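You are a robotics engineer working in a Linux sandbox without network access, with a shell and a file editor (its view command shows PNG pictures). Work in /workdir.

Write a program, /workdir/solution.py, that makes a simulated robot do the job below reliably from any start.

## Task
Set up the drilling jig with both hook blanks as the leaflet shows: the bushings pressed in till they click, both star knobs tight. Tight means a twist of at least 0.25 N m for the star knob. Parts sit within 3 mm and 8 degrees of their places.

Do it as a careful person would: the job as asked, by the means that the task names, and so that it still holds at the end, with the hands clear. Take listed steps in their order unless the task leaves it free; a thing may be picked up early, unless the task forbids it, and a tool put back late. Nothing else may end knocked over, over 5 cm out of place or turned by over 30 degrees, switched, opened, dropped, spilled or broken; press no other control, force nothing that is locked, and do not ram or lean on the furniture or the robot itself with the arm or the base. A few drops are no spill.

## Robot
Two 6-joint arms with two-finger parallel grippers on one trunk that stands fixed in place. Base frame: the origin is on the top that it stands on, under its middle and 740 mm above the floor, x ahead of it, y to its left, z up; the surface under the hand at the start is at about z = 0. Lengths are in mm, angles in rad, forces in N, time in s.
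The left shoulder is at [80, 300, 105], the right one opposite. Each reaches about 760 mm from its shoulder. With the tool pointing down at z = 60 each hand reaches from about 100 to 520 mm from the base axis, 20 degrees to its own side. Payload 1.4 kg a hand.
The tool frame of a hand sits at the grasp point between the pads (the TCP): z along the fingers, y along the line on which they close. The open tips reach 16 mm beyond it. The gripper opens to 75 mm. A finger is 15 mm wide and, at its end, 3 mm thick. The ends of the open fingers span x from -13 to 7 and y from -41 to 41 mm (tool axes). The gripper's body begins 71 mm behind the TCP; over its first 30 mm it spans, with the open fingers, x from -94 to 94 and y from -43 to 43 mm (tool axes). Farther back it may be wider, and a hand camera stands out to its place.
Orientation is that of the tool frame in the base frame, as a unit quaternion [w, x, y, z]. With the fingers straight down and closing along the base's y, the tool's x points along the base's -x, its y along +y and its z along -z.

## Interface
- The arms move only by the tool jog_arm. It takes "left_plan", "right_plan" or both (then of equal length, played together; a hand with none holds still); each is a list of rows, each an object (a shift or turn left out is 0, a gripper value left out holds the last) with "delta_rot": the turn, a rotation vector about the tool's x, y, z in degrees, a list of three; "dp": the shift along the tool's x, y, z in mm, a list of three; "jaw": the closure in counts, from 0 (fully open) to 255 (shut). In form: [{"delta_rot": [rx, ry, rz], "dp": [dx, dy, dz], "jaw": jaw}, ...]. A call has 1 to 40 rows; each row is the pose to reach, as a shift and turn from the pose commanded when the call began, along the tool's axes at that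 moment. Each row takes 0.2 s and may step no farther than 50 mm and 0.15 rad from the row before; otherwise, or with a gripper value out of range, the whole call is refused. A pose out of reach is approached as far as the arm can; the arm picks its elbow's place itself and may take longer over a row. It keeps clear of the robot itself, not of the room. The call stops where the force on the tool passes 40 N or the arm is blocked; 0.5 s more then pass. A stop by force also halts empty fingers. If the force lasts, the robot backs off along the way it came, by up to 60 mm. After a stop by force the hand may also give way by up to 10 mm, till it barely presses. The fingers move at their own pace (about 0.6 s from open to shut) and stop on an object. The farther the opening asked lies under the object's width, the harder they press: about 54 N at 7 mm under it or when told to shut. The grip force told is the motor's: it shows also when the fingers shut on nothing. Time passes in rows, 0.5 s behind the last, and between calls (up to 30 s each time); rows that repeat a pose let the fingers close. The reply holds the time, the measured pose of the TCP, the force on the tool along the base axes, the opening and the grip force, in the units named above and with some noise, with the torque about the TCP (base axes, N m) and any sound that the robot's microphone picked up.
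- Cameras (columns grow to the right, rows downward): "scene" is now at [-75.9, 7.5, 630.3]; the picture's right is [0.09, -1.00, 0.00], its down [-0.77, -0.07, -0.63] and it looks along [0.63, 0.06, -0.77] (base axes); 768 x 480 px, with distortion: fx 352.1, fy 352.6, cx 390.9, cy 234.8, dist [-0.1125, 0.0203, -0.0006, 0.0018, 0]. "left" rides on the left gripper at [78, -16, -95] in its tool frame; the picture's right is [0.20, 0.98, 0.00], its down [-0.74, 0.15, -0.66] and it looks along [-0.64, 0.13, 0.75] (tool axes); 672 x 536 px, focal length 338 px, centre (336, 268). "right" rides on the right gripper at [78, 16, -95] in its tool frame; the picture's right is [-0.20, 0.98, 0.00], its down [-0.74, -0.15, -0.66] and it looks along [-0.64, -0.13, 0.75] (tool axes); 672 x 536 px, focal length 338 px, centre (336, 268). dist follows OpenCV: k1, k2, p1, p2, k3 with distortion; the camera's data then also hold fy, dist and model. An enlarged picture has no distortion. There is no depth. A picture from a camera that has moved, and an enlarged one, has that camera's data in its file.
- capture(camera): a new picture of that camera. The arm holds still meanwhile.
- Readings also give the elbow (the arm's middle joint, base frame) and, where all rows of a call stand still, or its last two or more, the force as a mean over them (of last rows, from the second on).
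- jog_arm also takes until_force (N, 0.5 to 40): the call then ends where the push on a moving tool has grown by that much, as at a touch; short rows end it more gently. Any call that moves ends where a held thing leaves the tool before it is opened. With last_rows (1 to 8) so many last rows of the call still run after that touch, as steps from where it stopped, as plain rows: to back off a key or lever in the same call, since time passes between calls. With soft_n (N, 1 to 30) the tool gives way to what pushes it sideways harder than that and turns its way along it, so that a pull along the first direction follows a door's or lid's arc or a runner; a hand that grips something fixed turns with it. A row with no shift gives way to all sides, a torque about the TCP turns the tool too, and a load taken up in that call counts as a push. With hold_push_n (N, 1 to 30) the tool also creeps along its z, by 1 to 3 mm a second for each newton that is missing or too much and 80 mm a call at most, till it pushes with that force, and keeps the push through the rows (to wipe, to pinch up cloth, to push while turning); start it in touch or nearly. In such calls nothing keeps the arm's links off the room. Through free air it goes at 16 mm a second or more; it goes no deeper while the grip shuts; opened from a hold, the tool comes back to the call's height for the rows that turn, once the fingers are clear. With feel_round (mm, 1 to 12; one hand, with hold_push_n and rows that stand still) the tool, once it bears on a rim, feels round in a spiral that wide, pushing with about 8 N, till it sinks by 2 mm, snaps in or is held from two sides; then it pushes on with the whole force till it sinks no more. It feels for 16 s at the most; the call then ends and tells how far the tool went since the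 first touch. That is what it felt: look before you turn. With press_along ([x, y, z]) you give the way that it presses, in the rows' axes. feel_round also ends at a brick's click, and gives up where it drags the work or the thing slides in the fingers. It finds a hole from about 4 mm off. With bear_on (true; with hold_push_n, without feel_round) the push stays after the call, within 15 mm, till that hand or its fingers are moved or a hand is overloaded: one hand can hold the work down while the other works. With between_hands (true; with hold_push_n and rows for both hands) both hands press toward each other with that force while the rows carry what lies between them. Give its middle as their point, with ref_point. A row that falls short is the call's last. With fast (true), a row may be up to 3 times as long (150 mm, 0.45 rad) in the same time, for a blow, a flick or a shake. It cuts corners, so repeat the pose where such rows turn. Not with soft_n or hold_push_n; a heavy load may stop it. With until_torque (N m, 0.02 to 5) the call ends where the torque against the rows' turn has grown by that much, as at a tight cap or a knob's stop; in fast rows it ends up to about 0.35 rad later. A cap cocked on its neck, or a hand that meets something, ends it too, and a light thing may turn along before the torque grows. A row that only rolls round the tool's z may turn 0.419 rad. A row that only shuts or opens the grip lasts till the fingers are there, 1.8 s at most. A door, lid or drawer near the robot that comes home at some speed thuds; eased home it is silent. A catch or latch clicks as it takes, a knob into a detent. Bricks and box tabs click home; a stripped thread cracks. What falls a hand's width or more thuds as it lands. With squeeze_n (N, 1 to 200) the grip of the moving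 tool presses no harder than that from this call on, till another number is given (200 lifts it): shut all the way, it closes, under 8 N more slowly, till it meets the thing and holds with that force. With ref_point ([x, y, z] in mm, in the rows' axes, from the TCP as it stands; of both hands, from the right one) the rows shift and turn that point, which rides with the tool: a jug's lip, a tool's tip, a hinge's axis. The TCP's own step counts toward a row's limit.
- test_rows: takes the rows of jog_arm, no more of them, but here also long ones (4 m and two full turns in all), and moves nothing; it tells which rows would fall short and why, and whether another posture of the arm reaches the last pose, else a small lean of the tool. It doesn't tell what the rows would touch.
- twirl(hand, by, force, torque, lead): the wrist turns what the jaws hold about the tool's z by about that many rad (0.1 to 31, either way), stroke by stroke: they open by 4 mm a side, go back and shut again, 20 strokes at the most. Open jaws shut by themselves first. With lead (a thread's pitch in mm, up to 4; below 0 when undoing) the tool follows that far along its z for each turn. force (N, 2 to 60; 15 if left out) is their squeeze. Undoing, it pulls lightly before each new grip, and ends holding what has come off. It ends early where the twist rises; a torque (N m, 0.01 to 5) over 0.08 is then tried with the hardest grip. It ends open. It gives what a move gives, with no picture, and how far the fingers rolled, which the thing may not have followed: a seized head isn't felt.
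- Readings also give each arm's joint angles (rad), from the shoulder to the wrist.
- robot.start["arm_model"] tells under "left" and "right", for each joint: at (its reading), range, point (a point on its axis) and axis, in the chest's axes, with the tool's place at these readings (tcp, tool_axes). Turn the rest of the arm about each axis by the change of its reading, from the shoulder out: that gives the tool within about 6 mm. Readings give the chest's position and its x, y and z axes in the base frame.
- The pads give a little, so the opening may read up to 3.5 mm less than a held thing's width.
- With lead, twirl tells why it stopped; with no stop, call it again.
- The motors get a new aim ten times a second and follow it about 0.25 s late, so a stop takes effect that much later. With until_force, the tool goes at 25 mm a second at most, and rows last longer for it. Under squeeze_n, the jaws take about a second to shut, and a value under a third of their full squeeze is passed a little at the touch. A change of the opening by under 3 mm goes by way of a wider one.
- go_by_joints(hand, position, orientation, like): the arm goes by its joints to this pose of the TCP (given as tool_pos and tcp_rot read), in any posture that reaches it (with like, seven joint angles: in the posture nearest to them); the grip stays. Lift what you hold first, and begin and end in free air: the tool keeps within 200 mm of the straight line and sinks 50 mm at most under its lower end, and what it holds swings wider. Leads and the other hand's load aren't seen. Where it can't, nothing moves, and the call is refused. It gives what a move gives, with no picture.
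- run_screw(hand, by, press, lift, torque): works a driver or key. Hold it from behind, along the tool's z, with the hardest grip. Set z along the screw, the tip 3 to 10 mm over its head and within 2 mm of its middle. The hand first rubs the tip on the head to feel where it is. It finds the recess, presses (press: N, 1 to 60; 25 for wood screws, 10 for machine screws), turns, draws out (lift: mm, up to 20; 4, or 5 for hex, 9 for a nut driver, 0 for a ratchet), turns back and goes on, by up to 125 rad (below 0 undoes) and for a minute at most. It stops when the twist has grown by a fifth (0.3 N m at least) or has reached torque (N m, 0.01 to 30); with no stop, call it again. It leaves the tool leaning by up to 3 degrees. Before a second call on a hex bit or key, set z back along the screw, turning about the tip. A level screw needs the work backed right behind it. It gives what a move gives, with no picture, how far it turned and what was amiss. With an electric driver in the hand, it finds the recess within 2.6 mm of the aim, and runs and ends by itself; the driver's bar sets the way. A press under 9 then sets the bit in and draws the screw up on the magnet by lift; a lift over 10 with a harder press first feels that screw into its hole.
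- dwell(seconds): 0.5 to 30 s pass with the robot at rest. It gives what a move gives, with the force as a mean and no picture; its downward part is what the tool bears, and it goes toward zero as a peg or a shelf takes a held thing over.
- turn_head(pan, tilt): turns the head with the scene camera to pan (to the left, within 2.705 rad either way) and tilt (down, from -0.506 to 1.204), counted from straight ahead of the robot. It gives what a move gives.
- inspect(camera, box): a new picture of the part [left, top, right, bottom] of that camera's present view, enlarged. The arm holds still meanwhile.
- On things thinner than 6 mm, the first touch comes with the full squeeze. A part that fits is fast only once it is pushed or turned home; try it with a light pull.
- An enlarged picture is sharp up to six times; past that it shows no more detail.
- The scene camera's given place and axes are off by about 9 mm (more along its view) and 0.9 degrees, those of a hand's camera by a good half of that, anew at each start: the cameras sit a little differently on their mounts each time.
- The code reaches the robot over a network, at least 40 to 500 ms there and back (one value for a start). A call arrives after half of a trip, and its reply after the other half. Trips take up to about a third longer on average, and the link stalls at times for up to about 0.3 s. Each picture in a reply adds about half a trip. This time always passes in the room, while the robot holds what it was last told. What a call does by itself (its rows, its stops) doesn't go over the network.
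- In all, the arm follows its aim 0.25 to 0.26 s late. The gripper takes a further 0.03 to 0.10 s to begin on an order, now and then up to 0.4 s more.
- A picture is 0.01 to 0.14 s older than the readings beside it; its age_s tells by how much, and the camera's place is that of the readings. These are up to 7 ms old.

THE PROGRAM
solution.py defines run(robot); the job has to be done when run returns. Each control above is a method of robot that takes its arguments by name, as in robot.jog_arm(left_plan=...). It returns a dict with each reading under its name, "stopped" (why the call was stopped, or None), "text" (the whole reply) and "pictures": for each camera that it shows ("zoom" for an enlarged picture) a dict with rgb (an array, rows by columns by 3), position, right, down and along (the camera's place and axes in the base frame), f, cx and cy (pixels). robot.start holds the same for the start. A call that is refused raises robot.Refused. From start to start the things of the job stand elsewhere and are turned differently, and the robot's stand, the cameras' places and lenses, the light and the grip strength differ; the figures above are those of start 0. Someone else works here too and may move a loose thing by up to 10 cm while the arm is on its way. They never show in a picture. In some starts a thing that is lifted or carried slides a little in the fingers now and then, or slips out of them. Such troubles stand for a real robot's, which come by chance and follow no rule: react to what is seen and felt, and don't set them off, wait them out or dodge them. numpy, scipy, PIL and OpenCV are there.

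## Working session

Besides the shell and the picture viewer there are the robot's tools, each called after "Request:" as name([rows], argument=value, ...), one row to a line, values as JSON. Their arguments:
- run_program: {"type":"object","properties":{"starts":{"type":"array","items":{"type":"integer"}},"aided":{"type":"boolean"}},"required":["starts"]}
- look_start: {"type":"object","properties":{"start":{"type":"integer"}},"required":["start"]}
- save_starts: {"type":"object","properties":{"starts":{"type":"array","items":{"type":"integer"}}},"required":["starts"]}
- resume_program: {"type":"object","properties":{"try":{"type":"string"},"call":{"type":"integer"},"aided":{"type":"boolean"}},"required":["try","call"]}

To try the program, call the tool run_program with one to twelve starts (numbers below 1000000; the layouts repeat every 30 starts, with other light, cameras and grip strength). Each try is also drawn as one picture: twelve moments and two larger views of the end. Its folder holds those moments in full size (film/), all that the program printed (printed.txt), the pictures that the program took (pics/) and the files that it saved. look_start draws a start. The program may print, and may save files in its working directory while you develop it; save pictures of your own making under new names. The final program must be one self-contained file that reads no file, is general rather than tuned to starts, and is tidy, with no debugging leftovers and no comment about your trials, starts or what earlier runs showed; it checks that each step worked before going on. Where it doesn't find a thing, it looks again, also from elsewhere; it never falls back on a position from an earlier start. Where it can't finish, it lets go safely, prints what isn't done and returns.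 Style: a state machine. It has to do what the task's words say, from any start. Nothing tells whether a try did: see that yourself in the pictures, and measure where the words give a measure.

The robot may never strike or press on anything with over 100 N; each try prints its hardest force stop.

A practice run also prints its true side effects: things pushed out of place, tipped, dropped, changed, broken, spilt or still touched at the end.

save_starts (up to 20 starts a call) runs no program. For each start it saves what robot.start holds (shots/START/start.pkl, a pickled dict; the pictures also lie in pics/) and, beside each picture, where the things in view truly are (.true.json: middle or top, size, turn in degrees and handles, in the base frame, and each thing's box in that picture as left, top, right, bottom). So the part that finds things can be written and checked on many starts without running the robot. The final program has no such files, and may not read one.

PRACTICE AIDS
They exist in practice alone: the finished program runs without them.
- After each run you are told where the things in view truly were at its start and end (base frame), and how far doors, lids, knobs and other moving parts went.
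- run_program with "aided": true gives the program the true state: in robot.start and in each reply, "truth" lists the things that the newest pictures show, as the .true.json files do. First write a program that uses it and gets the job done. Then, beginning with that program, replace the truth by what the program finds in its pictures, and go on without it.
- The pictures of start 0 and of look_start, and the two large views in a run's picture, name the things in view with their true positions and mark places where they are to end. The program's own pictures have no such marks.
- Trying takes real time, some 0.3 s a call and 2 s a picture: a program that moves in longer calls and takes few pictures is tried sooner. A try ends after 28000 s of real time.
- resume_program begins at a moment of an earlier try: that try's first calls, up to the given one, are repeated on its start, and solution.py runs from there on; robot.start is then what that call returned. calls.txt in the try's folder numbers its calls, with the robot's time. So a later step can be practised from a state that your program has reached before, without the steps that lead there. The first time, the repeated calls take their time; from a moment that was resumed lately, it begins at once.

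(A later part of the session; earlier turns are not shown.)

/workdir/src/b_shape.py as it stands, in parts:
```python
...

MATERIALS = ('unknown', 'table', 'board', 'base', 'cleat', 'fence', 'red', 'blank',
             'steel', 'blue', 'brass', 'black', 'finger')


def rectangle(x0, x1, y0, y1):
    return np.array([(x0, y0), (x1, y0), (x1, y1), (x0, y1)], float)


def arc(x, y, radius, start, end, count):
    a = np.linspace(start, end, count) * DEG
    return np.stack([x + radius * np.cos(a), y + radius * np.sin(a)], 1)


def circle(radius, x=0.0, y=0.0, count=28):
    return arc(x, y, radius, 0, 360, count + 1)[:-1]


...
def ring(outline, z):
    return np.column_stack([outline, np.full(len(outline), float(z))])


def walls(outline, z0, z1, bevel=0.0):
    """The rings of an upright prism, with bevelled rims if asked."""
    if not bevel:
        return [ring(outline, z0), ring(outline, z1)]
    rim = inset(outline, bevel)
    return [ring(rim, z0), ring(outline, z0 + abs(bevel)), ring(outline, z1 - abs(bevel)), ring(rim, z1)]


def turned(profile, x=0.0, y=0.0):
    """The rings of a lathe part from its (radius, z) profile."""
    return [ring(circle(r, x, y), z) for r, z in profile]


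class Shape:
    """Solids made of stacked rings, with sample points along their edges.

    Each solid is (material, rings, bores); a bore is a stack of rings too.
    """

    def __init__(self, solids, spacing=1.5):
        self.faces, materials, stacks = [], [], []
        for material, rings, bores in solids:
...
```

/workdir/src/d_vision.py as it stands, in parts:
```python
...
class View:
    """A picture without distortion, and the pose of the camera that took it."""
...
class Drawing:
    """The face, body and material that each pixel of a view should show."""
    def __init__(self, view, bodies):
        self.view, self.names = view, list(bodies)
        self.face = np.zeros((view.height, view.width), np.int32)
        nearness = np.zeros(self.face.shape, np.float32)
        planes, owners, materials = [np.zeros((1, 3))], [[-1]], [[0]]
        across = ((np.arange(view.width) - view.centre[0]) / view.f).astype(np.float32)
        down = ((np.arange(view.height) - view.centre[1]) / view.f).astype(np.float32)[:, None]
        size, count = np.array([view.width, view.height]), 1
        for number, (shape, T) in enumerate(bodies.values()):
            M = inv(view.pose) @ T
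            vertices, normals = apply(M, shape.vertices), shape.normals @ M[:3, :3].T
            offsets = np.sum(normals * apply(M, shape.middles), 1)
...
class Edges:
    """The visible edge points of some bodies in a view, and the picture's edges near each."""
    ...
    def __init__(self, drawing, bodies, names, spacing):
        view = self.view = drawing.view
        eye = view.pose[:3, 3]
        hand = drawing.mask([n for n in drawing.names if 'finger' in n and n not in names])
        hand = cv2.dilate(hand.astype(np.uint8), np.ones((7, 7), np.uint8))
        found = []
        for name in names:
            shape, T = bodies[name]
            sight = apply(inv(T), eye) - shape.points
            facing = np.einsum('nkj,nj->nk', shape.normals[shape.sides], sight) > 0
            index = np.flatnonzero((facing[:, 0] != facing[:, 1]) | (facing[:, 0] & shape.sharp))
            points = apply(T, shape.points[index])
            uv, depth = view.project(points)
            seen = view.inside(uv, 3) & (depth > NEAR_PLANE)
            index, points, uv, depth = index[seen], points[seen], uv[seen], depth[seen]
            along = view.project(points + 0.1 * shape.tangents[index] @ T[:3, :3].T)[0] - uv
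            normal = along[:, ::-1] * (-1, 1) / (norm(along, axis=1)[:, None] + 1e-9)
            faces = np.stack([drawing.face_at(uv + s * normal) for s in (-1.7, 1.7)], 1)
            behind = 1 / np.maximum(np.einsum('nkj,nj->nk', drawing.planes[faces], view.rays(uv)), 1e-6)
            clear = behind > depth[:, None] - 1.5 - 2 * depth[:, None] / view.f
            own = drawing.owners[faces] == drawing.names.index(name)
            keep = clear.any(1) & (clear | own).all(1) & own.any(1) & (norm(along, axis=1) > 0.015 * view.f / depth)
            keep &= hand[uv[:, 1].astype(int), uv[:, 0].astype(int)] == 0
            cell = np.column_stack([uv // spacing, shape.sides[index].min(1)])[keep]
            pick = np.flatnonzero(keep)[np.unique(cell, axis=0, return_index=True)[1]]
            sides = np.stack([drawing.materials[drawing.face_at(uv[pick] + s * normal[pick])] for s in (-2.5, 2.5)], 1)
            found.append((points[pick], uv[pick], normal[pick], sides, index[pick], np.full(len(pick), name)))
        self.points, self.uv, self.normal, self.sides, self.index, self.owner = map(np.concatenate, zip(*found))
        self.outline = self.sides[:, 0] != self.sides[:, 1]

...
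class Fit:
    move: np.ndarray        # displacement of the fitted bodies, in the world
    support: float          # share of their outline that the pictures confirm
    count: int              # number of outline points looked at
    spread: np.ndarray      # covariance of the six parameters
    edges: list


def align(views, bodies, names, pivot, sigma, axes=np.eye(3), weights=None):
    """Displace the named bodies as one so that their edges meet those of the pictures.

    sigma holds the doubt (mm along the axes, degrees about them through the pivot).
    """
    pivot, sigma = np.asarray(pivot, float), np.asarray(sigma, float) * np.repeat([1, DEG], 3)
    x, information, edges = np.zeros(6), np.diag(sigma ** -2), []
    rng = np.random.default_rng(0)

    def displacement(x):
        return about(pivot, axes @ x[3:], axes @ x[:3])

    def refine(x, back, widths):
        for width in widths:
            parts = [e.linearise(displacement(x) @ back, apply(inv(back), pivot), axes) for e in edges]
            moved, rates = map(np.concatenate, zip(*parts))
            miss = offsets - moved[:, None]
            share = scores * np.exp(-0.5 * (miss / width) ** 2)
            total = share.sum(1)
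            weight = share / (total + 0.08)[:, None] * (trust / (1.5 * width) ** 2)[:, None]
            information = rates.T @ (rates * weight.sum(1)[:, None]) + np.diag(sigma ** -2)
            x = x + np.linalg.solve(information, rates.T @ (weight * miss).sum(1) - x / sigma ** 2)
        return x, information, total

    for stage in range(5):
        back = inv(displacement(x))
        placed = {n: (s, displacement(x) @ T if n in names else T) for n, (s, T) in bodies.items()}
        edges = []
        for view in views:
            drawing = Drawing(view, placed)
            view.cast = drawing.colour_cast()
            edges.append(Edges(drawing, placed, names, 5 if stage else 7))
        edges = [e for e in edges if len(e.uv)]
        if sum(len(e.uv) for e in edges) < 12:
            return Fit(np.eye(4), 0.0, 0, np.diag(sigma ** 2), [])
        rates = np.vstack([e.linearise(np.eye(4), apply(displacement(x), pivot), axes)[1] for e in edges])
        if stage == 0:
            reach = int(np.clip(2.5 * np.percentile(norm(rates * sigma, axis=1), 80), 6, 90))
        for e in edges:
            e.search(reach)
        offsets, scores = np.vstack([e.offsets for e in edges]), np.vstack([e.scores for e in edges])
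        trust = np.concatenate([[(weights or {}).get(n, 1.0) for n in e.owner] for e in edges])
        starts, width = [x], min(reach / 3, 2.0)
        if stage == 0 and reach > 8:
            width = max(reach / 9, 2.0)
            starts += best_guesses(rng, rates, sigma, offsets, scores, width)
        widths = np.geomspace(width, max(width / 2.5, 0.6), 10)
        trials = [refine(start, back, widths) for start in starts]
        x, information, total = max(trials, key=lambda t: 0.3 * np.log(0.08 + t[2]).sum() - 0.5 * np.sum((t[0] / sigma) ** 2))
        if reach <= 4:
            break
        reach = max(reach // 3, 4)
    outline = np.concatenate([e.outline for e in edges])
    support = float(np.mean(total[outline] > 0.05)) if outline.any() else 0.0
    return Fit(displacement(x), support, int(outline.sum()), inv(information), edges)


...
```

```bash
cd /workdir && cp -r src src_old && cat > src/a_math.py <<'E'
"""Sets up the drilling jig as its leaflet shows.

All that is known of the room is kept as solids in the frame of the build
board. Cameras, arms and parts are located by fitting these solids to the edges
in the pictures, and each part is steered onto its seat under the hand's camera.
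"""

import enum
import math
from dataclasses import dataclass

import cv2
import numpy as np
from scipy.spatial import ConvexHull
from scipy.spatial.transform import Rotation

# ---------------------------------------------------------------------------
# Poses (4 x 4 matrices, millimetres)
# ---------------------------------------------------------------------------

DEG = math.pi / 180
UP = np.array([0.0, 0.0, 1.0])
X, Y, Z = 0, 1, 2
inv = np.linalg.inv
norm = np.linalg.norm


class Trouble(Exception):
    """A step did not go as intended."""


def pose(position=(0, 0, 0), rotation=None):
    T = np.eye(4)
    T[:3, 3] = position
    if rotation is not None:
        T[:3, :3] = rotation
    return T


def shift(x=0.0, y=0.0, z=0.0):
    return pose((x, y, z))


def turn(axis, angle):
    """Rotation about X, Y or Z; an array of angles gives an array of poses."""
    c, s = np.cos(angle), np.sin(angle)
    i, j = (axis + 1) % 3, (axis + 2) % 3
    T = np.zeros(np.shape(angle) + (4, 4)) + np.eye(4)
    T[..., i, i], T[..., i, j], T[..., j, i], T[..., j, j] = c, -s, s, c
    return T


def rot_matrix(vector):
    return cv2.Rodrigues(np.asarray(vector, float))[0]


def rot_vector(T):
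    return Rotation.from_matrix(T[..., :3, :3]).as_rotvec()


def about(point, vector, move=(0, 0, 0)):
    """Turn by a rotation vector about a point, then shift."""
    R = rot_matrix(vector)
    return pose(point - R @ point + move, R)


def apply(T, points):
    """Move points by a pose, or a list of points by each of many poses."""
    origin = T[:3, 3] if T.ndim == 2 else T[..., None, :3, 3]
    return np.asarray(points, float) @ np.swapaxes(T[..., :3, :3], -1, -2) + origin


def heading(T):
    return math.atan2(T[1, 0], T[0, 0])


def angle_between(a, b):
    return math.atan2(norm(np.cross(a, b)), np.dot(a, b))


def turn_onto(a, b):
    """The shortest rotation vector that takes direction a to direction b."""
    axis = np.cross(a, b)
    return axis / max(norm(axis), 1e-12) * angle_between(a, b)


def gap(A, B):
    """Distance and angle between poses."""
    cos = (np.sum(A[..., :3, :3] * B[..., :3, :3], (-1, -2)) - 1) / 2
    return norm(A[..., :3, 3] - B[..., :3, 3], axis=-1), np.arccos(np.clip(cos, -1, 1))


def between(A, B, count):
    """Poses in so many even steps along the straight line from A to B."""
    vector, move = rot_vector(B @ inv(A)), B[:3, 3] - A[:3, 3]
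    return np.array([about(A[:3, 3], vector * k, move * k) @ A for k in np.arange(1, count + 1) / count])


E
python - <<'E'
s=open('/workdir/src/b_shape.py').read()
s=s.replace('''MATERIALS = ('unknown', 'table', 'board', 'base', 'cleat', 'fence', 'red', 'blank',
             'steel', 'blue', 'brass', 'black', 'finger')
''','''# Log brightness, redness and blueness of each material, and their spreads.
PALETTE = {
    'unknown': (4.80, -0.10, -0.10, 3.00, 3.00, 3.00),
    'robot': (4.80, -0.10, -0.10, 3.00, 3.00, 3.00),
    'table': (5.00, -0.19, -0.02, 0.40, 0.08, 0.08),
    'paper': (5.30, -0.19, 0.00, 0.40, 0.10, 0.10),
    'board': (4.58, -0.41, -0.17, 0.40, 0.10, 0.09),
    'base': (5.15, -0.10, -0.17, 0.50, 0.09, 0.11),
    'cleat': (4.90, 0.00, -0.31, 0.50, 0.11, 0.13),
    'fence': (4.37, 0.05, -0.20, 0.40, 0.15, 0.13),
    'red': (4.35, 0.64, -0.07, 0.50, 0.25, 0.15),
    'blank': (4.80, -0.07, -0.21, 0.60, 0.10, 0.14),
    'steel': (4.95, -0.15, -0.07, 0.55, 0.12, 0.13),
    'blue': (4.66, -0.55, 0.51, 0.40, 0.20, 0.20),
    'brass': (4.25, 0.03, -1.00, 0.60, 0.25, 0.35),
    'black': (4.00, -0.20, 0.00, 0.50, 0.12, 0.13),
    'finger': (3.90, -0.20, 0.03, 0.50, 0.11, 0.11),
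}
MATERIALS = list(PALETTE)
COLOURS = np.array(list(PALETTE.values()), np.float32)
''')
s=s.replace('''class Shape:''','''def block(material, x0, x1, y0, y1, z0, z1):
    return material, walls(rectangle(*sorted((x0, x1)), *sorted((y0, y1))), z0, z1), []


def lattice(low, high, spacing):
    """Points at most so far apart that fill a box."""
    axes = [np.linspace(a, b, math.ceil((b - a) / spacing) + 1) for a, b in zip(low, high)]
    return np.stack(np.meshgrid(*axes), -1).reshape(-1, len(axes))


class Shape:''')
open('/workdir/src/b_shape.py','w').write(s)
s=open('/workdir/src/d_vision.py').read()
s=s.replace("nearness = np.zeros(self.face.shape, np.float32)","nearness = self.nearness = np.zeros(self.face.shape, np.float32)")
s=s.replace("""    spread: np.ndarray      # covariance of the six parameters
    edges: list
""","""    information: np.ndarray  # what the pictures tell about the six parameters
""")
s=s.replace("return Fit(np.eye(4), 0.0, 0, np.diag(sigma ** 2), [])","return Fit(np.eye(4), 0.0, 0, np.zeros((6, 6)))")
s=s.replace("return Fit(displacement(x), support, int(outline.sum()), inv(information), edges)","return Fit(displacement(x), support, int(outline.sum()), information - np.diag(sigma ** -2))")
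open('/workdir/src/d_vision.py','w').write(s)
E
cat > src/c_models.py <<'E'
# ---------------------------------------------------------------------------
# The workplace, in the frame of the build board (origin on the table under its middle)
# ---------------------------------------------------------------------------

BOTH = (1, -1)
BOARD_SIZE, BOARD_TOP = (260, 680), 11.0
BASE_TOP, STUD_TOP = 29.0, 70.0
STUD_X, STUD_Y = -5.0, 98.0
BASE_PLACE = shift(15)
LEAFLET_WIDTH, LEAFLET_DEPTH, LEAFLET_HEIGHT = 420.0, 150.0, 265.0

TABLE = Shape([block('table', -415, 370, -600, 600, -20, 0)], 200)
SURROUNDS = Shape([block('unknown', 355, 420, -700, 700, 0, 700), block('unknown', -480, 420, -700, -590, 0, 700),
                   block('unknown', -480, 420, 610, 700, 0, 80)], 200)
BOARD = Shape([block('board', -130, 130, -340, 340, 0, BOARD_TOP)], 2.5)
FITTINGS = Shape([solid for s in BOTH for solid in (
    block('cleat', -7, 37, s * 121, s * 131, BOARD_TOP, 19.2),
    block('cleat', 15 + s * 56, 15 + s * 66, -40, 40, BOARD_TOP, 19.2),
    block('cleat', s * 80, s * 88, 166, 234, BOARD_TOP, 19),
    block('cleat', s * 80, s * 88, -200, -160, BOARD_TOP, 19),
    ('cleat', walls(rectangle(s * 35 - 15, s * 35 + 15, -255, -225), BOARD_TOP, 22),
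     [walls(circle(6.9, s * 35, -240), BOARD_TOP, 22)]))])
BASE = Shape([block('base', -55, 55, -120, 120, BOARD_TOP, BASE_TOP),
              block('fence', -38, -23.4, -79.8, 79.8, BASE_TOP - 1, 34.1),
              *(('steel', turned([(3.95, BASE_TOP), (3.95, STUD_TOP - 0.9), (3.05, STUD_TOP)], STUD_X, s * STUD_Y), [])
                for s in BOTH)])
LEAFLET = Shape([('paper', [ring(rectangle(x, x + 4, -LEAFLET_WIDTH / 2, LEAFLET_WIDTH / 2), z)
                            for x, z in ((0, 0), (LEAFLET_DEPTH, LEAFLET_HEIGHT))], [])], 4)

# ---------------------------------------------------------------------------
# The robot's outward shape
# ---------------------------------------------------------------------------

POST = Shape([('robot', turned([(58, 0), (58, 20), (36, 24), (36, 480)]), [])], 200)
PEDESTAL = Shape([('robot', turned([(50, -105), (50, 60)]), []), block('robot', -38, 38, -104, 104, -105, -101)], 200)
LIMBS = [Shape([block('robot', *box)], 200) for box in (
    (-45, 45, -48, 48, -40, 310), (-45, 285, -45, 45, -40, 105), (-40, 40, -45, 45, -110, 40), (-95, 95, -50, 50, -190, 16))]

TIP = 16.0
FULL_OPENING = 75.0
# Sections of a finger in the tool frame: z, back and front x, inner and outer y from the pad.
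FINGER_SECTIONS = np.array([(-60.8, -88.0, 4.0, 5.45, 25.2), (-48.7, -63.4, 6.0, 3.07, 23.2),
                            (-11.4, -28.7, 6.66, 0.64, 7.05), (11.6, -8.7, 6.3, -0.25, 3.3),
                            (TIP, -3.4, 5.85, 0.0, 2.64)])
PALM = Shape([block('finger', -92, 4, -45, 45, -100, -70)], 200)


def finger_shape(side, with_carriage):
    rings = [ring(rectangle(back, front, *sorted((side * inner, side * outer))), z)
             for z, back, front, inner, outer in FINGER_SECTIONS]
    carriage = [block('finger', -15.8, 6.3, -35.4 * side, 22.9 * side, -68.8, -63)] if with_carriage else []
    return Shape([('finger', rings, []), *carriage], 1.0)


FINGERS = {(side, carriage): finger_shape(side, carriage) for side in BOTH for carriage in (False, True)}


def finger_points(opening, levels):
    """Points on both fingers' sections at these levels."""
    points = []
    for z in levels:
        back, front, inner, outer = (np.interp(z, FINGER_SECTIONS[:, 0], column) for column in FINGER_SECTIONS.T[1:])
        points.append(lattice((back, inner + opening / 2, z), (front, outer + opening / 2, z), 7 - z / 8))
    points = np.vstack(points)
    return np.vstack([points, points * (1, -1, 1)])


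def hand_points(side, opening):
    """Points on the fingertips, on the rest of the fingers, and on the body and its camera."""
    body = np.vstack([lattice((-92, -45, -100), (6, 45, -70), 30), lattice((-80, -36, -170), (-8, 36, -130), 40),
                      lattice((66, -14, -116), (94, 14, -90), 14) - (0, 16 * side, 0)])
    return finger_points(opening, (TIP, 11.6, 6)), finger_points(opening, (-2, -11, -23, -36, -49, -61)), body


# ---------------------------------------------------------------------------
# The parts: their shapes, their symmetries and the ways to grip them
# ---------------------------------------------------------------------------

LEAN_STEP = 7.5 * DEG
LEANS = np.arange(0, 360, 7.5) * DEG


@dataclass
class Pinch:
    """The fingers close along an axis of the part through a centre, from any side round that axis."""
    centre: tuple
    axis: int
    width: float
    depths: tuple       # how far the tips may reach past the centre, best first
    seats: bool = True  # whether the part may go onto the jig from this grip


@dataclass
class Grip:
    tool: np.ndarray    # in the part's frame
    pinch: Pinch
    cost: float

    @property
    def opening(self):
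        return min(self.pinch.width + 13, FULL_OPENING)


class Kind:
    """A kind of part. Its frame lies in its middle, with z up as it sits in the jig."""

    def __init__(self, name, material, solids, pieces, fold, pinches, rests, spacing=1.5):
        self.name, self.material = name, material
        self.shape = Shape(solids, spacing)
        self.pieces = [np.vstack(rings) for rings in pieces]
        self.round = fold > 2
        self.twins = turn(Z, np.arange(fold) * 360 / fold * DEG)
        self.rests = rests
        self.size = np.ptp(self.shape.vertices, axis=0)
        self.radius = norm(self.shape.vertices, axis=1).max()
        self.bulk = lattice(-self.size / 2, self.size / 2, 10)
        hulls = [ConvexHull(piece).equations for piece in self.pieces]
        self.grips = [self._grip(pinch, flip, rank, lean, hulls) for pinch in pinches
                      for flip in (BOTH if fold == 1 else (1,)) for rank in range(len(pinch.depths)) for lean in LEANS]

    @staticmethod
    def _grip(pinch, flip, rank, lean, hulls):
        y, z = flip * np.eye(3)[pinch.axis], -np.eye(3)[Y if pinch.axis == Z else Z]
        square = pose(pinch.centre, np.stack([np.cross(y, z), y, z], 1))
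        tool = square @ turn(Y, lean) @ shift(z=pinch.depths[rank] - TIP)
        fingers = apply(tool, finger_points(pinch.width + 4, (TIP, 10, 4, -2, -8, -14, -20, -30, -40)))
        blocked = any(np.any(np.all(fingers @ hull[:, :3].T + hull[:, 3] < 1, 1)) for hull in hulls)
        return Grip(tool, pinch, math.inf if blocked else 0.6 * rank + (0 if pinch.seats else 3))

    def lowest(self, T):
        return apply(T, self.shape.vertices)[:, 2].min()

    def highest(self, T):
        return apply(T, self.shape.vertices)[:, 2].max()

    def nearest_twin(self, goal, T):
        """Of the poses that look just like the goal, the one that T reaches with the least turn."""
        if self.round:
            return pose(goal[:3, 3], rot_matrix(turn_onto(T[:3, 2], goal[:3, 2])) @ T[:3, :3])
        twins = goal @ self.twins
        return twins[np.argmin(gap(twins, T)[1])]


def nest_plate():
    outside = walls(rectangle(-112, 112, -26, 26), -4, 4)
    holes = [walls(circle(4.6, s * STUD_Y, -8), -4, 4) for s in BOTH]
    pocket = np.array([(-35.7, -20.7), (35.7, -20.7), (35.7, 20.7), (5, 20.7), (5, 4.7), (-35.7, 4.7)])
    pockets = [walls(pocket + (s * 43, 0), -4, 4) for s in BOTH]
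    return Kind('nest plate', 'red', [('red', outside, holes + pockets)], [outside], 1,
                [Pinch((-2, 0, 0), Y, 52, (2.5, 1.2, 0, -1))], [np.eye(4)])


def guide_bar():
    outside = walls(rectangle(-112, 112, -14, 14), -5, 5)
    holes = [walls(circle(r, s * x), -5, 5) for s in BOTH for r, x in ((4.3, STUD_Y), (6, 43))]
    return Kind('guide bar', 'steel', [('steel', outside, holes), block('blue', -26, 26, -8, 8, 4.8, 5.1)], [outside], 2,
                [Pinch((0, 0, 0), Y, 28, (3.3, 2, 0.5))], [np.eye(4)])


def hook_blank():
    heel, tip = arc(28, -13, 7, -90, 0, 6), arc(27.2, 12.2, 7.8, 0, 170, 11)
    outline = np.vstack([[(-35, -20)], heel, tip, arc(11.3, 12.7, 8.9, -12, -80, 5), [(10.5, 3.8), (-35, 3.8)]])
    shank, hook = np.vstack([[(-35, -20)], heel, [(35, 3.8), (-35, 3.8)]]), np.vstack([[(16, 3.8), (35, 3.8)], tip])
    pinches = [Pinch((-6, -8, 4.5), Y, 24, (3.8, 2.3, 0.8)), Pinch((0, -4.5, 0), X, 70, (5, 3), False),
               Pinch((0, -8, 0), Z, 19, (5,), False)]
    return Kind('hook blank', 'blank', [('blank', walls(outline, -9.4, 9.4), [])],
                [walls(shank, -9.4, 9.4), walls(hook, -9.4, 9.4)], 1, pinches, [np.eye(4), turn(X, 90 * DEG)], 1.0)


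def drill_bushing():
    outside = turned([(5.4, -9), (6, -8.4), (6, 1), (9, 1), (9, 8.4), (8.4, 9)])
    bore = turned([(2.45, -9), (2.45, 8.1), (3.3, 9)])
    return Kind('drill bushing', 'brass', [('brass', outside, [bore])], [outside[1:3], outside[3:5]], 24,
                [Pinch((0, 0, 5), Y, 18, (2.6, 1.3))], [np.eye(4), turn(Y, 90 * DEG)], 0.6)


def star_knob():
    def section(z, radius, lobes=0.0):
        a = np.arange(40) * 9 * DEG
        return ring(circle(1, count=40) * (radius + lobes * np.cos(5 * a))[:, None], z - 12.5)

    outside = [section(0, 10.3), section(10.5, 10.3), section(10.5, 16.5, 1.7), section(12.9, 19, 1.7),
               section(21.8, 19, 1.7), section(25, 16.5, 1.7)]
    return Kind('star knob', 'black', [('black', outside, [turned([(4.2, -12.5), (4.2, 12.5)])])],
                [outside[:2], outside[2:]], 20, [Pinch((0, 0, 5), Y, 40, (6.5, 3.5))], [np.eye(4), turn(Y, 90 * DEG)], 1.0)


PLATE, BLANK, BAR, BUSHING, KNOB = nest_plate(), hook_blank(), guide_bar(), drill_bushing(), star_knob()


@dataclass(eq=False)
class Thing:
    name: str
    shape: Shape
    pose: np.ndarray
    kind: Kind = None


@dataclass(eq=False)
class Seat:
    """A place in the jig, given in the frame of the base or of the part that carries it."""
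    name: str
    kind: Kind
    host: str
    place: np.ndarray
    entry: float        # how far over its place the part first meets the jig
    let_go: float = 0.0  # how far over its place the fingers have to leave it
    part: Thing = None
    done: bool = False


def leaflet_steps():
    """The seats in the leaflet's order, the left one of a pair first."""
    sides = (('left', 1), ('right', -1))
    return [
        Seat('nest plate', PLATE, 'base', shift(STUD_X + 8, 0, 33) @ turn(Z, -90 * DEG), 41, 4),
        *(Seat(f'{name} blank', BLANK, 'nest plate', shift(-43 * s, 0, 5.5), 8, 0.5) for name, s in sides),
        Seat('guide bar', BAR, 'base', shift(STUD_X, 0, 53) @ turn(Z, -90 * DEG), 22),
        *(Seat(f'{name} bushing', BUSHING, 'guide bar', shift(-43 * s, 0, 4), 10) for name, s in sides),
        *(Seat(f'{name} knob', KNOB, 'base', shift(STUD_X, STUD_Y * s, 70.5), 12) for name, s in sides)]


E
```

```text
(no output)
```

```bash
cd /workdir && python - <<'E'
s=open('/workdir/src/d_vision.py').read()
s=s.replace('''def align(views, bodies, names, pivot, sigma, axes=np.eye(3), weights=None):
    """Displace the named bodies as one so that their edges meet those of the pictures.

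    sigma holds the doubt (mm along the axes, degrees about them through the pivot).
    """''','''def align(views, bodies, names, pivot, sigma, axes=np.eye(3), riders=()):
    """Displace the named bodies as one so that their edges meet those of the pictures.

    sigma holds the doubt (mm along the axes, degrees about them through the pivot).
    Riders move along, but their edges do not count.
    """''')
s=s.replace("(trust / (1.5 * width) ** 2)[:, None]","XX").replace("weight = share / (total + 0.08)[:, None] * XX","weight = share / (total + 0.08)[:, None] / (1.5 * width) ** 2")
s=s.replace("displacement(x) @ T if n in names else T)","displacement(x) @ T if n in names or n in riders else T)")
s=s.replace("        trust = np.concatenate([[(weights or {}).get(n, 1.0) for n in e.owner] for e in edges])\n","")
s=s.replace("found.append((points[pick], uv[pick], normal[pick], sides, index[pick], np.full(len(pick), name)))","found.append((points[pick], uv[pick], normal[pick], sides))")
s=s.replace("self.points, self.uv, self.normal, self.sides, self.index, self.owner = map","self.points, self.uv, self.normal, self.sides = map")
s=s.replace("""            placed = {""","""            placed = {""")
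open('/workdir/src/d_vision.py','w').write(s.rstrip()+'\n\n\n')
E
cat > src/e_world.py <<'E'
# ---------------------------------------------------------------------------
# What is where
# ---------------------------------------------------------------------------

class World:
    """The things in the room, as far as they are known."""

    def __init__(self):
        self.things = {}
        self.seats = leaflet_steps()
        for name, shape in (('table', TABLE), ('board', BOARD), ('fittings', FITTINGS)):
            self.add(name, shape, np.eye(4))
        self.add('base', BASE, BASE_PLACE)

    def add(self, name, shape, T, kind=None):
        self.things[name] = Thing(name, shape, T, kind)
        return self.things[name]

    def add_part(self, kind, T):
        name = next(name for k in range(99) if (name := f'{kind.name} {k}') not in self.things)
        return self.add(name, kind.shape, T, kind)

    def remove(self, thing):
        del self.things[thing.name]

    def bodies(self, without=None):
        return {name: (thing.shape, thing.pose) for name, thing in self.things.items() if thing is not without}

    def seated(self):
        return [seat.part for seat in self.seats if seat.part]

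    def loose(self, kind=None):
        return [thing for thing in self.things.values()
                if thing.kind and kind in (None, thing.kind) and thing not in self.seated()]

    def landmarks(self):
        return ['board', 'fittings', 'base', *(part.name for part in self.seated() if not part.kind.round)]

    def host(self, seat):
        return next((other.part for other in self.seats if other.name == seat.host), self.things['base'])

    def seat_pose(self, seat):
        return self.host(seat).pose @ seat.place

    def terrain(self, without=None):
        return Terrain({**self.bodies(without), 'surrounds': (SURROUNDS, np.eye(4))})


class Terrain:
    """The height of everything, as seen from far above."""

    EYE, CELL = 20000.0, 2.0

    def __init__(self, bodies):
        picture = {'rgb': np.zeros((680, 440, 3)), 'f': self.EYE / self.CELL, 'cx': 240, 'cy': 340}
        self.view = View(picture, shift(z=self.EYE) @ turn(X, 180 * DEG))
        nearness = np.maximum(Drawing(self.view, bodies).nearness, 1 / self.EYE)
        self.maps = {0: (self.EYE - 1 / nearness.astype(float)).astype(np.float32)}

    def height(self, points, margin=0):
        """The top of all that lies within the margin of each point, sideways."""
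        if margin not in self.maps:
            size = 2 * round(margin / self.CELL) + 1
            self.maps[margin] = cv2.dilate(self.maps[0], cv2.getStructuringElement(cv2.MORPH_ELLIPSE, (size, size)))
        scale = self.view.f / (self.EYE - points[..., 2])
        u = np.clip(points[..., 0] * scale + self.view.centre[0] + 0.5, 0, self.view.width - 1)
        v = np.clip(self.view.centre[1] + 0.5 - points[..., 1] * scale, 0, self.view.height - 1)
        return self.maps[margin][v.astype(int), u.astype(int)]

    def room(self, points, sideways, below):
        """By how much the lowest of the points clears the margins; below zero it does not."""
        return (points[..., 2] - self.height(points, sideways)).min(-1) - below


E
cat > src/f_arm.py <<'E'
# ---------------------------------------------------------------------------
# The arms: their kinematics, the errors of their readings, and their moves
# ---------------------------------------------------------------------------

LOWER = np.array([-2.583, -1.536, 0.5, -1.536, 0.035, -2.059])
UPPER = np.array([3.019, 2.059, 3.054, 1.536, 3.107, 2.059])
PARKED = np.array([0, -0.35, 1.9, 0.45, 90 * DEG, 0])
UPPER_ARM, FOREARM, FOREARM_RISE, KNUCKLE = 264.0, 245.0, 60.0, 74.0
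WRIST_TO_TOOL = shift(-44, 0, -166.3) @ turn(Y, 180 * DEG)
FOREARM_POINTS = lattice((100, -40, -10), (285, 40, 95), 60)
KNUCKLE_POINTS = lattice((-40, -40, -105), (40, 40, 0), 55)
ROW_SHIFT, ROW_TURN = 44.0, 0.132

# Margins (sideways, below) for the fingertips, the fingers and all that is bulkier.
TIGHT = ((2, 0.8), (4, 2.5), (8, 5))
EASY = ((6, 0.8), (10, 5), (20, 14))
WIDE = ((14, 14), (14, 14), (20, 16))


def links(side, q):
    """The frames of the upper arm, forearm, knuckle and tool, from the arm's pedestal."""
    q = np.moveaxis(q, -1, 0)
    shoulder = turn(Z, -side * q[0]) @ shift(20) @ turn(Y, q[1])
    elbow = shoulder @ shift(z=UPPER_ARM) @ turn(Y, q[2] - 90 * DEG)
    knuckle = elbow @ shift(FOREARM, 0, FOREARM_RISE) @ turn(Y, q[3] - 90 * DEG)
    wrist = knuckle @ shift(z=-KNUCKLE) @ turn(X, side * (q[4] - 90 * DEG)) @ turn(Z, side * q[5])
    return shoulder, elbow, knuckle, wrist @ WRIST_TO_TOOL


def joints_for(side, tool):
    """The inverse of links; a pose that is too far gives an elbow beyond its limit."""
    wrist = tool @ inv(WRIST_TO_TOOL)
    x, y, z = np.moveaxis(wrist[..., :3, 3], -1, 0)
    swing = np.arctan2(y, x)
    M = turn(Z, -swing) @ wrist
    pitch, spin = np.arctan2(M[..., 0, 2], M[..., 2, 2]), np.arctan2(M[..., 1, 0], M[..., 1, 1])
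    roll = -np.arcsin(np.clip(M[..., 1, 2], -1, 1))
    out, up = np.hypot(x, y) - 20 + KNUCKLE * np.sin(pitch), z + KNUCKLE * np.cos(pitch)
    fore = math.hypot(FOREARM, FOREARM_RISE)
    bend = np.arccos(np.clip((out ** 2 + up ** 2 - UPPER_ARM ** 2 - fore ** 2) / (2 * UPPER_ARM * fore), -1, 1))
    lift = np.arctan2(out, up) - np.arctan2(fore * np.sin(bend), UPPER_ARM + fore * np.cos(bend))
    elbow = bend + math.atan2(FOREARM_RISE, FOREARM)
    return np.stack([-side * swing, lift, elbow, pitch + math.pi - lift - elbow, 90 * DEG + side * roll, side * spin], -1)


def slack(q):
    """How far the tightest joint is from its limit."""
    return np.minimum(q - LOWER, UPPER - q).min(-1)


class Link:
    """Calls the robot and keeps its latest readings."""

    def __init__(self, robot):
        self.robot, self.readings = robot, dict(robot.start)

    def call(self, control, **arguments):
        try:
            reply = getattr(self.robot, control)(**arguments)
        except self.robot.Refused as refusal:
            raise Trouble(f'{control} was refused: {refusal}') from refusal
        self.readings.update(reply)
        return reply

    def capture(self, camera):
        return self.call('capture', camera=camera)['pictures'][camera]

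    def enlarge(self, camera, box):
        return self.call('inspect', camera=camera, box=[int(edge) for edge in box])['pictures']['zoom']


class Kinematics:
    """Where an arm's tool truly is, learnt from what its camera sees.

    The errors are a shift and a tilt of the pedestal and an offset of each joint.
    """

    DOUBT = np.r_[15, 15, 12, np.array([1.2, 1.2, 1.2, 0.5, 0.5, 2.8, 2.8, 2.8]) * DEG]
    SCATTER = np.repeat([0.7, 0.2 * DEG], 3)

    def __init__(self, side, site):
        self.side, self.site = side, site
        self.errors, self.covariance = np.zeros(11), np.diag(self.DOUBT ** 2)
        self.sightings = []

    def frames(self, q, errors=None):
        errors = self.errors if errors is None else errors
        return [self._pedestal(errors) @ T for T in links(self.side, q + errors[5:])]

    def joints(self, tool):
        return joints_for(self.side, inv(self._pedestal(self.errors)) @ tool) - self.errors[5:]

    def doubt(self, q):
        """The standard error of the tool's pose, in mm and degrees."""
        rates = self._rates(q[None], self.frames(q[None])[-1])[1][0]
        return np.sqrt(np.diag(rates @ self.covariance @ rates.T) + 2 * self.SCATTER ** 2) / np.repeat([1, DEG], 3)

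    def learn(self, q, tool, information):
        weight = information @ inv(np.eye(6) + np.diag(self.SCATTER ** 2) @ information)
        self.sightings = [s for s in self.sightings if np.abs(s[0] - q).max() > 0.08] + [(q, tool, weight)]
        joints, tools, weights = map(np.array, zip(*self.sightings))
        for attempt in range(5):
            misses, rates = self._rates(joints, tools)
            outlying = np.einsum('ni,nij,nj->n', misses, weights, misses) / 20 if attempt > 1 else np.zeros(len(joints))
            trusted = weights / (1 + outlying)[:, None, None]
            self.covariance = inv(np.einsum('nia,nij,njb->ab', rates, trusted, rates) + np.diag(self.DOUBT ** -2))
            slope = np.einsum('nia,nij,nj->a', rates, trusted, misses) + self.errors / self.DOUBT ** 2
            self.errors = self.errors - self.covariance @ slope

    def _pedestal(self, errors):
        return self.site @ pose(errors[:3], rot_matrix((*errors[3:5], 0)))

    def _rates(self, joints, tools):
        def misses(errors):
            T = self.frames(joints, errors)[-1]
            return np.hstack([T[:, :3, 3] - tools[:, :3, 3], rot_vector(T @ inv(tools))])

        now = misses(self.errors)
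        return now, np.stack([(misses(self.errors + 1e-5 * step) - now) / 1e-5 for step in np.eye(11)], -1)


class Arm:
    def __init__(self, link, name, side):
        self.link, self.name, self.side = link, name, side
        self.stand = shift(60, 300 * side, 105)
        self.model = Kinematics(side, self.stand)
        right, along = np.array([0.2028 * side, 0.9792, 0]), np.array([-0.643, 0.1332 * side, 0.7542])
        axes = Rotation.from_matrix(np.stack([right, np.cross(along, right), along], 1)).as_matrix()
        self.mount = pose((78, -16 * side, -95), axes)
        self.trim = np.eye(4)       # what the latest picture adds to the model, near where it was taken
        self.held, self.hold = None, None

    # State

    @property
    def reading(self):
        rotation = Rotation.from_quat(np.roll(self.link.readings[f'{self.name}_tcp_rot'], -1)).as_matrix()
        return inv(self.stand) @ pose(self.link.readings[f'{self.name}_tool_pos'], rotation)

    @property
    def joints(self):
        return joints_for(self.side, self.reading)

    @property
    def tool(self):
        return self.model.frames(self.joints)[-1] @ self.trim

    @property
    def width(self):
        return self.link.readings[f'{self.name}_gripper_width']

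    def solve(self, tool):
        return self.model.joints(tool @ inv(self.trim))

    def sighted(self, tool, information):
        self.model.learn(self.joints, tool, information)
        self.trim = inv(self.model.frames(self.joints)[-1]) @ tool

    def hand_bodies(self):
        fingers = {f'finger {s}': (FINGERS[s, s == self.side], self.tool @ shift(y=s * self.width / 2)) for s in BOTH}
        return {**fingers, 'finger root': (PALM, self.tool)}

    def limb_bodies(self):
        return {f'{self.name} limb {k}': body for k, body in enumerate(zip(LIMBS, self.model.frames(self.joints)))}

    def room(self, terrain, q, opening, margins, load=None):
        """By how much the arm clears the terrain in each of these postures."""
        _, elbow, knuckle, tool = self.model.frames(q)
        tool = tool @ self.trim
        groups = [*zip([tool] * 3, hand_points(self.side, opening), margins),
                  (elbow, FOREARM_POINTS, margins[2]), (knuckle, KNUCKLE_POINTS, margins[2])]
        if load is not None:
            groups.append((tool, load, margins[0]))
        return np.min([terrain.room(apply(T, points), *margin) for T, points, margin in groups], 0)

    # Moves

    def jog(self, postures, jaw=None, may_touch=False, **guards):
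        """Run through the postures, one row each. Tells whether the call was stopped."""
        while len(postures):
            steps = inv(self.reading) @ links(self.side, np.asarray(postures[:40]))[-1]
            count = np.argmax(np.r_[gap(steps, np.eye(4))[1] > 2.9, True])
            rows = [{'dp': T[:3, 3].tolist(), 'delta_rot': (rot_vector(T) / DEG).tolist()} for T in steps[:count]]
            if jaw is not None:
                rows[0]['jaw'] = round(255 * (1 - jaw / FULL_OPENING))
            reply = self.link.call('jog_arm', **{f'{self.name}_plan': rows}, **guards)
            if self.held:
                self.held.pose = self.tool @ self.hold
            if 'out of reach' in reply['text']:
                raise Trouble(f'the {self.name} arm fell short')
            if reply['stopped']:
                if not may_touch:
                    raise Trouble(f'the {self.name} arm was stopped: {reply["stopped"]}')
                return True
            postures = postures[count:]
        return False

    def glide(self, *goals, pace=30.0, **options):
        """Move the tool in straight lines, by at most so many mm a row."""
        tools = [self.tool]
        for goal in goals:
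            distance, angle = gap(tools[-1], goal)
            tools.extend(between(tools[-1], goal, max(1, math.ceil(max(distance / pace, angle / 0.1)))))
        postures = self.solve(np.array(tools[1:]))
        if slack(postures).min() < 0.012:
            raise Trouble(f'the {self.name} arm cannot reach there')
        return self.jog(postures, **options)

    def settle(self, goal, within=0.4):
        """Make up for what friction has kept the arm short of its goal."""
        for _ in range(3):
            distance, angle = gap(self.tool, goal)
            if distance < within and angle < within * 0.5 * DEG:
                break
            self.glide(goal)

    def set_jaw(self, opening, **options):
        self.jog([self.joints], jaw=opening, **options)

    def above(self, tool, rise):
        """Reachable postures that much higher than the pose, the least changed first."""
        inward = (self.model.site[:3, 3] - tool[:3, 3]) * (1, 1, 0)
        inward /= norm(inward)
        changes = sorted(((lean, pull) for lean in (0, 8, 16, 24, 34, 46, -12, -24) for pull in (0, 30, 80, -40)),
                         key=lambda change: abs(change[0]) / 10 + abs(change[1]) / 20)
        q = self.solve(np.array([about(tool[:3, 3], np.cross(UP, inward) * lean * DEG, inward * pull + UP * rise) @ tool
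                                 for lean, pull in changes]))
        return q[slack(q) > 0.06]

    def travel(self, goal, terrain, jaw=None):
        """Go to a posture, over whatever lies on the way."""
        opening = max(self.width, jaw or 0)
        load = apply(self.hold, self.held.kind.bulk) if self.held else None

        def room(a, b, margins):
            return self.room(terrain, np.linspace(a, b, 2 + int(np.abs(a - b).max() / 0.015)), opening, margins, load)

        def ways_up(q):
            tool, ways = self.model.frames(q)[-1] @ self.trim, [q]
            floor = min(room(q, q, TIGHT)[0], 0) - 0.5
            for height in (110, 135, 165, 200, 250, 300):
                if height > tool[2, 3] + 10:
                    ways += [via for via in self.above(tool, height - tool[2, 3])[:6] if room(q, via, TIGHT).min() > floor][:2]
            return ways

        start = self.joints
        ends = ways_up(goal)
        routes = [(start, up, down, goal) for up in ways_up(start) for down in ends]
        for route in sorted(routes, key=lambda way: np.sum(np.abs(np.diff(way, axis=0)).max(1) ** 0.9)):
            if room(route[1], route[2], WIDE).min() > 0:
                return self.follow(route[1:], jaw=jaw)
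        raise Trouble(f'the {self.name} arm finds no clear way')

    def follow(self, route, **options):
        """Move the joints evenly from each posture of the route to the next."""
        postures = [self.joints]
        for q in route:
            tools = links(self.side, np.linspace(postures[-1], q, 21))[-1]
            distance, angle = gap(tools[:-1], tools[1:])
            count = math.ceil(20 * max(distance.max() / ROW_SHIFT, angle.max() / ROW_TURN) - 0.01)
            postures.extend(np.linspace(postures[-1], q, count + 1)[1:])
        if np.abs(route[-1] - postures[0]).max() > 0.3:
            self.trim = np.eye(4)
        self.jog(postures[1:] or postures, **options)


E
cat > src/g_plan.py <<'E'
# ---------------------------------------------------------------------------
# Planning: which arm takes a part by which grip, and where it is put down on
# the way if no single grip brings it to its seat
# ---------------------------------------------------------------------------

@dataclass
class Transfer:
    arm: Arm
    grip: Grip
    pick: np.ndarray    # poses of the tool
    put: np.ndarray
    final: bool
    cost: float


class Planner:
    RELAY_COST = 12.0

    def __init__(self, world, arms, part, seat):
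        self.arms, self.part, self.kind = arms, part, part.kind
        self.terrain = world.terrain(without=part)
        self.tools = np.array([grip.tool for grip in self.kind.grips])
        self.costs = np.array([grip.cost for grip in self.kind.grips])
        self.openings = np.array([grip.opening for grip in self.kind.grips])
        fit = np.array([grip.pinch.seats and -grip.tool[2, 2] > math.cos(31 * DEG) for grip in self.kind.grips])
        costs, self.puts = self.holds(shift(z=seat.let_go) @ world.seat_pose(seat), seat.entry + 6 - seat.let_go)
        self.onward = np.where(fit, costs, math.inf)
        self.final = np.isfinite(self.onward)
        self.has_relays = False

    def holds(self, T, rise):
        """For each arm and grip: what it costs to hold the part at T and a little higher, and the tool's pose."""
        tools = (T @ self.kind.twins)[:, None] @ self.tools
        steep, askew = -tools[..., 2, 2], np.abs(tools[..., 2, 1])
        upright = np.where((steep > 0.6) & (askew < 0.55), self.costs + 9 * (1 - steep) + 12 * askew ** 2, math.inf)
        costs = np.array([upright] * len(self.arms))
        for arm, cost in zip(self.arms, costs):
            for opening in np.unique(self.openings):
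                live = np.isfinite(cost) & (self.openings == opening)
                cost[live] += self.strain(arm, tools[live], rise, opening)
        twin, grips = costs.argmin(1), np.arange(len(self.tools))
        return costs.min(1), tools[twin, grips]

    def strain(self, arm, tools, rise, opening):
        q = arm.solve(tools)
        free = np.minimum(slack(q), slack(arm.solve(shift(z=rise) @ tools)))
        cost = np.where(free > 0.07, 3 * np.maximum(1 - free / 0.3, 0) ** 2 + 0.05 * np.abs(q[:, 5]), math.inf)
        for margins, penalty in ((TIGHT, math.inf), (EASY, 2.0)):
            live = np.isfinite(cost)
            cost[live] += np.where(arm.room(self.terrain, q[live], opening, margins) < 0, penalty, 0)
        return cost

    def resting_places(self):
        """Poses on free, level ground in which the part would stay."""
        upright = self.part.pose[2, 2] > 0.3
        for x, y in lattice((-220, -330), (80, 330), 55):
            for number, rest in enumerate(self.kind.rests[:1] if upright else self.kind.rests):
                for yaw in [0] if self.kind.round and number == 0 else range(0, 360, 30):
                    T = shift(x, y) @ turn(Z, yaw * DEG) @ rest
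                    under = apply(T, self.kind.bulk * 1.2)
                    ground = self.terrain.height(under).min()
                    if ground < BOARD_TOP + 1 and self.terrain.height(under, 14).max() < ground + 1:
                        yield shift(z=ground - self.kind.lowest(T)) @ T

    def add_relays(self):
        """Work back from the seat, through the resting places, to the cost of going on with each grip."""
        self.has_relays = True
        holds = [self.holds(T, 25) for T in self.resting_places()]
        if not holds:
            return
        picks, tools = map(np.array, zip(*holds))
        # A part that is let go a little askew still falls into its resting pose.
        index = np.arange(len(self.tools)).reshape(-1, len(LEANS))
        near = np.array([np.roll(index, steps, 1).ravel() for steps in (0, 1, -1, 2, -2)])
        options = picks[:, :, near] + np.array([0, 2, 2, 4, 4])[:, None]
        puts, leaned = options.min(2), near[options.argmin(2), np.arange(len(self.tools))]
        for _ in range(3):
            totals = puts + (picks + self.onward).min((1, 2))[:, None, None] + self.RELAY_COST
            for arm, grip in np.argwhere(totals.min(0) < self.onward):
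                place = totals[:, arm, grip].argmin()
                self.onward[arm, grip], self.final[arm, grip] = totals[place, arm, grip], False
                self.puts[arm, grip] = tools[place, arm, leaned[place, arm, grip]]

    def transfer(self, earlier=None):
        """The best next transfer, keeping to an earlier choice where that costs little more."""
        while True:
            costs, picks = self.holds(self.part.pose, 22)
            costs = costs + self.onward
            if earlier:
                same = np.array([arm is earlier.arm for arm in self.arms])[:, None]
                costs = costs + np.where(same, np.minimum(2 * gap(picks, earlier.pick)[1], 1), 2)
            if costs.min() < self.RELAY_COST + 2 or self.has_relays:
                break
            self.add_relays()
        best = np.unravel_index(costs.argmin(), costs.shape)
        if not np.isfinite(costs[best]):
            raise Trouble(f'no grip takes the {self.kind.name} any further')
        return Transfer(self.arms[best[0]], self.kind.grips[best[1]], picks[best], self.puts[best],
                        bool(self.final[best]), costs[best])


E
cat > tools/build.py <<'E'
import glob,sys
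src=''.join(open(f).read() for f in sorted(glob.glob('/workdir/src/*.py'))).rstrip()+'\n'
extra=''.join('\n\n'+open(f).read() for f in sys.argv[1:])
open('/workdir/solution.py','w').write(src+extra)
compile(src+extra,'solution.py','exec')
print(len(src.split('\n')),'lines')
E
cat > tools/dev.py <<'E'
import pickle, glob, json, os, sys, time
exec(''.join(open(f).read() for f in sorted(glob.glob('/workdir/src/*.py'))))
np.set_printoptions(precision=2,suppress=True,linewidth=170)
def qpose(p,q): return pose(p,Rotation.from_quat(np.roll(q,-1)).as_matrix())
def overlay(view,bodies,names,out=None,sc=1):
    d=Drawing(view,bodies); e=Edges(d,bodies,names,2)
    im=cv2.resize(np.clip(view.rgb[...,::-1],0,255).astype(np.uint8),None,fx=sc,fy=sc,interpolation=cv2.INTER_CUBIC)
    for (u,v),o in zip(e.uv,e.outline): cv2.circle(im,(int(((u+.5)*sc-.5)*16),int(((v+.5)*sc-.5)*16)),10,(255,0,255) if o else (0,255,255),-1,cv2.LINE_AA,4)
    if out: cv2.imwrite(out,im)
    return im
def grid(ims,cols,out,sc=1):
    ims=[cv2.resize(i,None,fx=sc,fy=sc,interpolation=cv2.INTER_AREA) for i in ims]
    H=max(i.shape[0] for i in ims);W=max(i.shape[1] for i in ims); M=np.zeros(((len(ims)+cols-1)//cols*H,cols*W,3),np.uint8)
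    for k,i in enumerate(ims): M[k//cols*H:k//cols*H+i.shape[0],k%cols*W:k%cols*W+i.shape[1]]=i
    cv2.imwrite(out,M)
KINDS={'red nest plate':PLATE,'guide bar':BAR,'hook blank':BLANK,'drill bushing':BUSHING,'star knob':KNOB}
def truth(s): return json.load(open(f'shots/{s%30}/pics/000_scene.true.json'))['things']
class FakeRobot:
    Refused=RuntimeError
    def __init__(s,n): s.start=pickle.load(open(f'shots/{n}/start.pkl','rb'))
E
cat > /tmp/t.py <<'E'
import time; t0=time.time()
exec(open('tools/dev.py').read())
print('import',time.time()-t0)
for s in map(int,sys.argv[1:]):
    T=truth(s); b=np.array([o for o in T if 'board' in o['name']][0]['centre'])*[1,1,0]
    w=World(); link=Link(FakeRobot(s)); arms=[Arm(link,'left',1),Arm(link,'right',-1)]
    for a in arms: a.model.site=shift(*-b)@a.stand; w.add(a.name+' pedestal',PEDESTAL,a.model.site)
    w.add('post',POST,shift(*-b))
    for o in T:
        if o['name'] in KINDS: w.add_part(KINDS[o['name']],pose(o['centre']-b)@turn(Z,o['yaw']*DEG)@turn(X if 'blank' in o['name'] else Y,o['tilt']*DEG if o['tilt']>45 else 0))
        if 'leaflet' in o['name']: w.add('leaflet',LEAFLET,pose((o['centre']-b)*[1,1,0])@turn(Z,(o['yaw']+90)*DEG)@shift(-95))
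    out=[]
    for seat in w.seats:
        L=sorted(w.loose(seat.kind),key=lambda p:-p.pose[1,3])
        if not L: continue
        p=L[0]; t=time.time(); txt=''
        try:
          for k in range(5):
            pl=Planner(w,arms,p,seat); tr=pl.transfer()
            lean=lambda T:round(math.degrees(math.atan2(-T[2,0],-T[2,2])))
            txt+=f' {tr.arm.name[0]}({tr.cost:.1f} lean {lean(tr.pick)}>{lean(tr.put)} w{tr.grip.pinch.width})'
            if tr.final: break
            P=tr.put@inv(tr.pick)@p.pose; 
            up=P[:3,:3].T@UP; ax=min([np.eye(3)[2],up*[1,1,0]/max(norm(up[:2]),1e-9)],key=lambda a:angle_between(a,up) if norm(a)>.5 else 9)
            P=about(P[:3,3],turn_onto(P[:3,:3]@ax,UP))@P; p.pose=shift(z=pl.terrain.height(P[:3,3])-p.kind.lowest(P))@P; txt+=str(p.pose[:2,3].round())
        except Trouble as e: txt+=' !!! '+str(e)
        seat.part=p; p.pose=w.seat_pose(seat)
        print(s,b[:2],seat.name,txt,f'{time.time()-t:.1f}s')
E
python /tmp/t.py 0 5 16
```

```text
import 1.6051750183105469
0 [308.  48.] nest plate  l(1.4 lean 8>8 w52) 0.1s
0 [308.  48.] left blank  l(0.1 lean 0>0 w24) 0.1s
0 [308.  48.] right blank  l(0.1 lean 0>0 w24) 0.1s
0 [308.  48.] guide bar  r(0.7 lean 8>8 w28) 0.0s
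0 [308.  48.] left bushing  l(0.3 lean -7>-7 w18) 0.1s
0 [308.  48.] right bushing  r(0.2 lean 0>0 w18) 0.1s
0 [308.  48.] left knob  l(1.3 lean 15>15 w40) 0.1s
0 [308.  48.] right knob  r(1.5 lean -7>-7 w40) 0.1s
5 [358. -52.] nest plate  l(3.3 lean 15>15 w52) 0.0s
5 [358. -52.] left blank  l(12.3 lean 0>0 w24)[-220.  165.] r(0.2 lean 8>8 w24) 1.3s
5 [358. -52.] right blank  l(1.1 lean 15>15 w24) 0.1s
5 [358. -52.] guide bar  r(0.2 lean 8>8 w28) 0.0s
5 [358. -52.] left bushing  r(0.3 lean -7>-7 w18) 0.1s
5 [358. -52.] right bushing  r(0.3 lean 0>0 w18) 0.1s
5 [358. -52.] left knob  r(0.6 lean 15>15 w40) 0.1s
5 [358. -52.] right knob  r(0.1 lean 0>0 w40) 0.1s
16 [358. -52.] nest plate  l(3.3 lean 15>15 w52) 0.0s
16 [358. -52.] left blank  l(0.2 lean 8>8 w24) 0.1s
16 [358. -52.] right blank  l(41.7 lean 8>8 w70)[-70. 330.] l(23.5 lean -45>45 w70)[-220.  -55.] r(0.1 lean 0>0 w24) 9.2s
16 [358. -52.] guide bar  r(0.2 lean 8>8 w28) 0.0s
16 [358. -52.] left bushing  !!! no grip takes the drill bushing any further 4.4s
16 [358. -52.] right bushing  r(0.1 lean 0>0 w18) 0.1s
16 [358. -52.] left knob  r(0.6 lean 15>15 w40) 0.1s
16 [358. -52.] right knob  r(0.2 lean 8>8 w40) 0.1s
```

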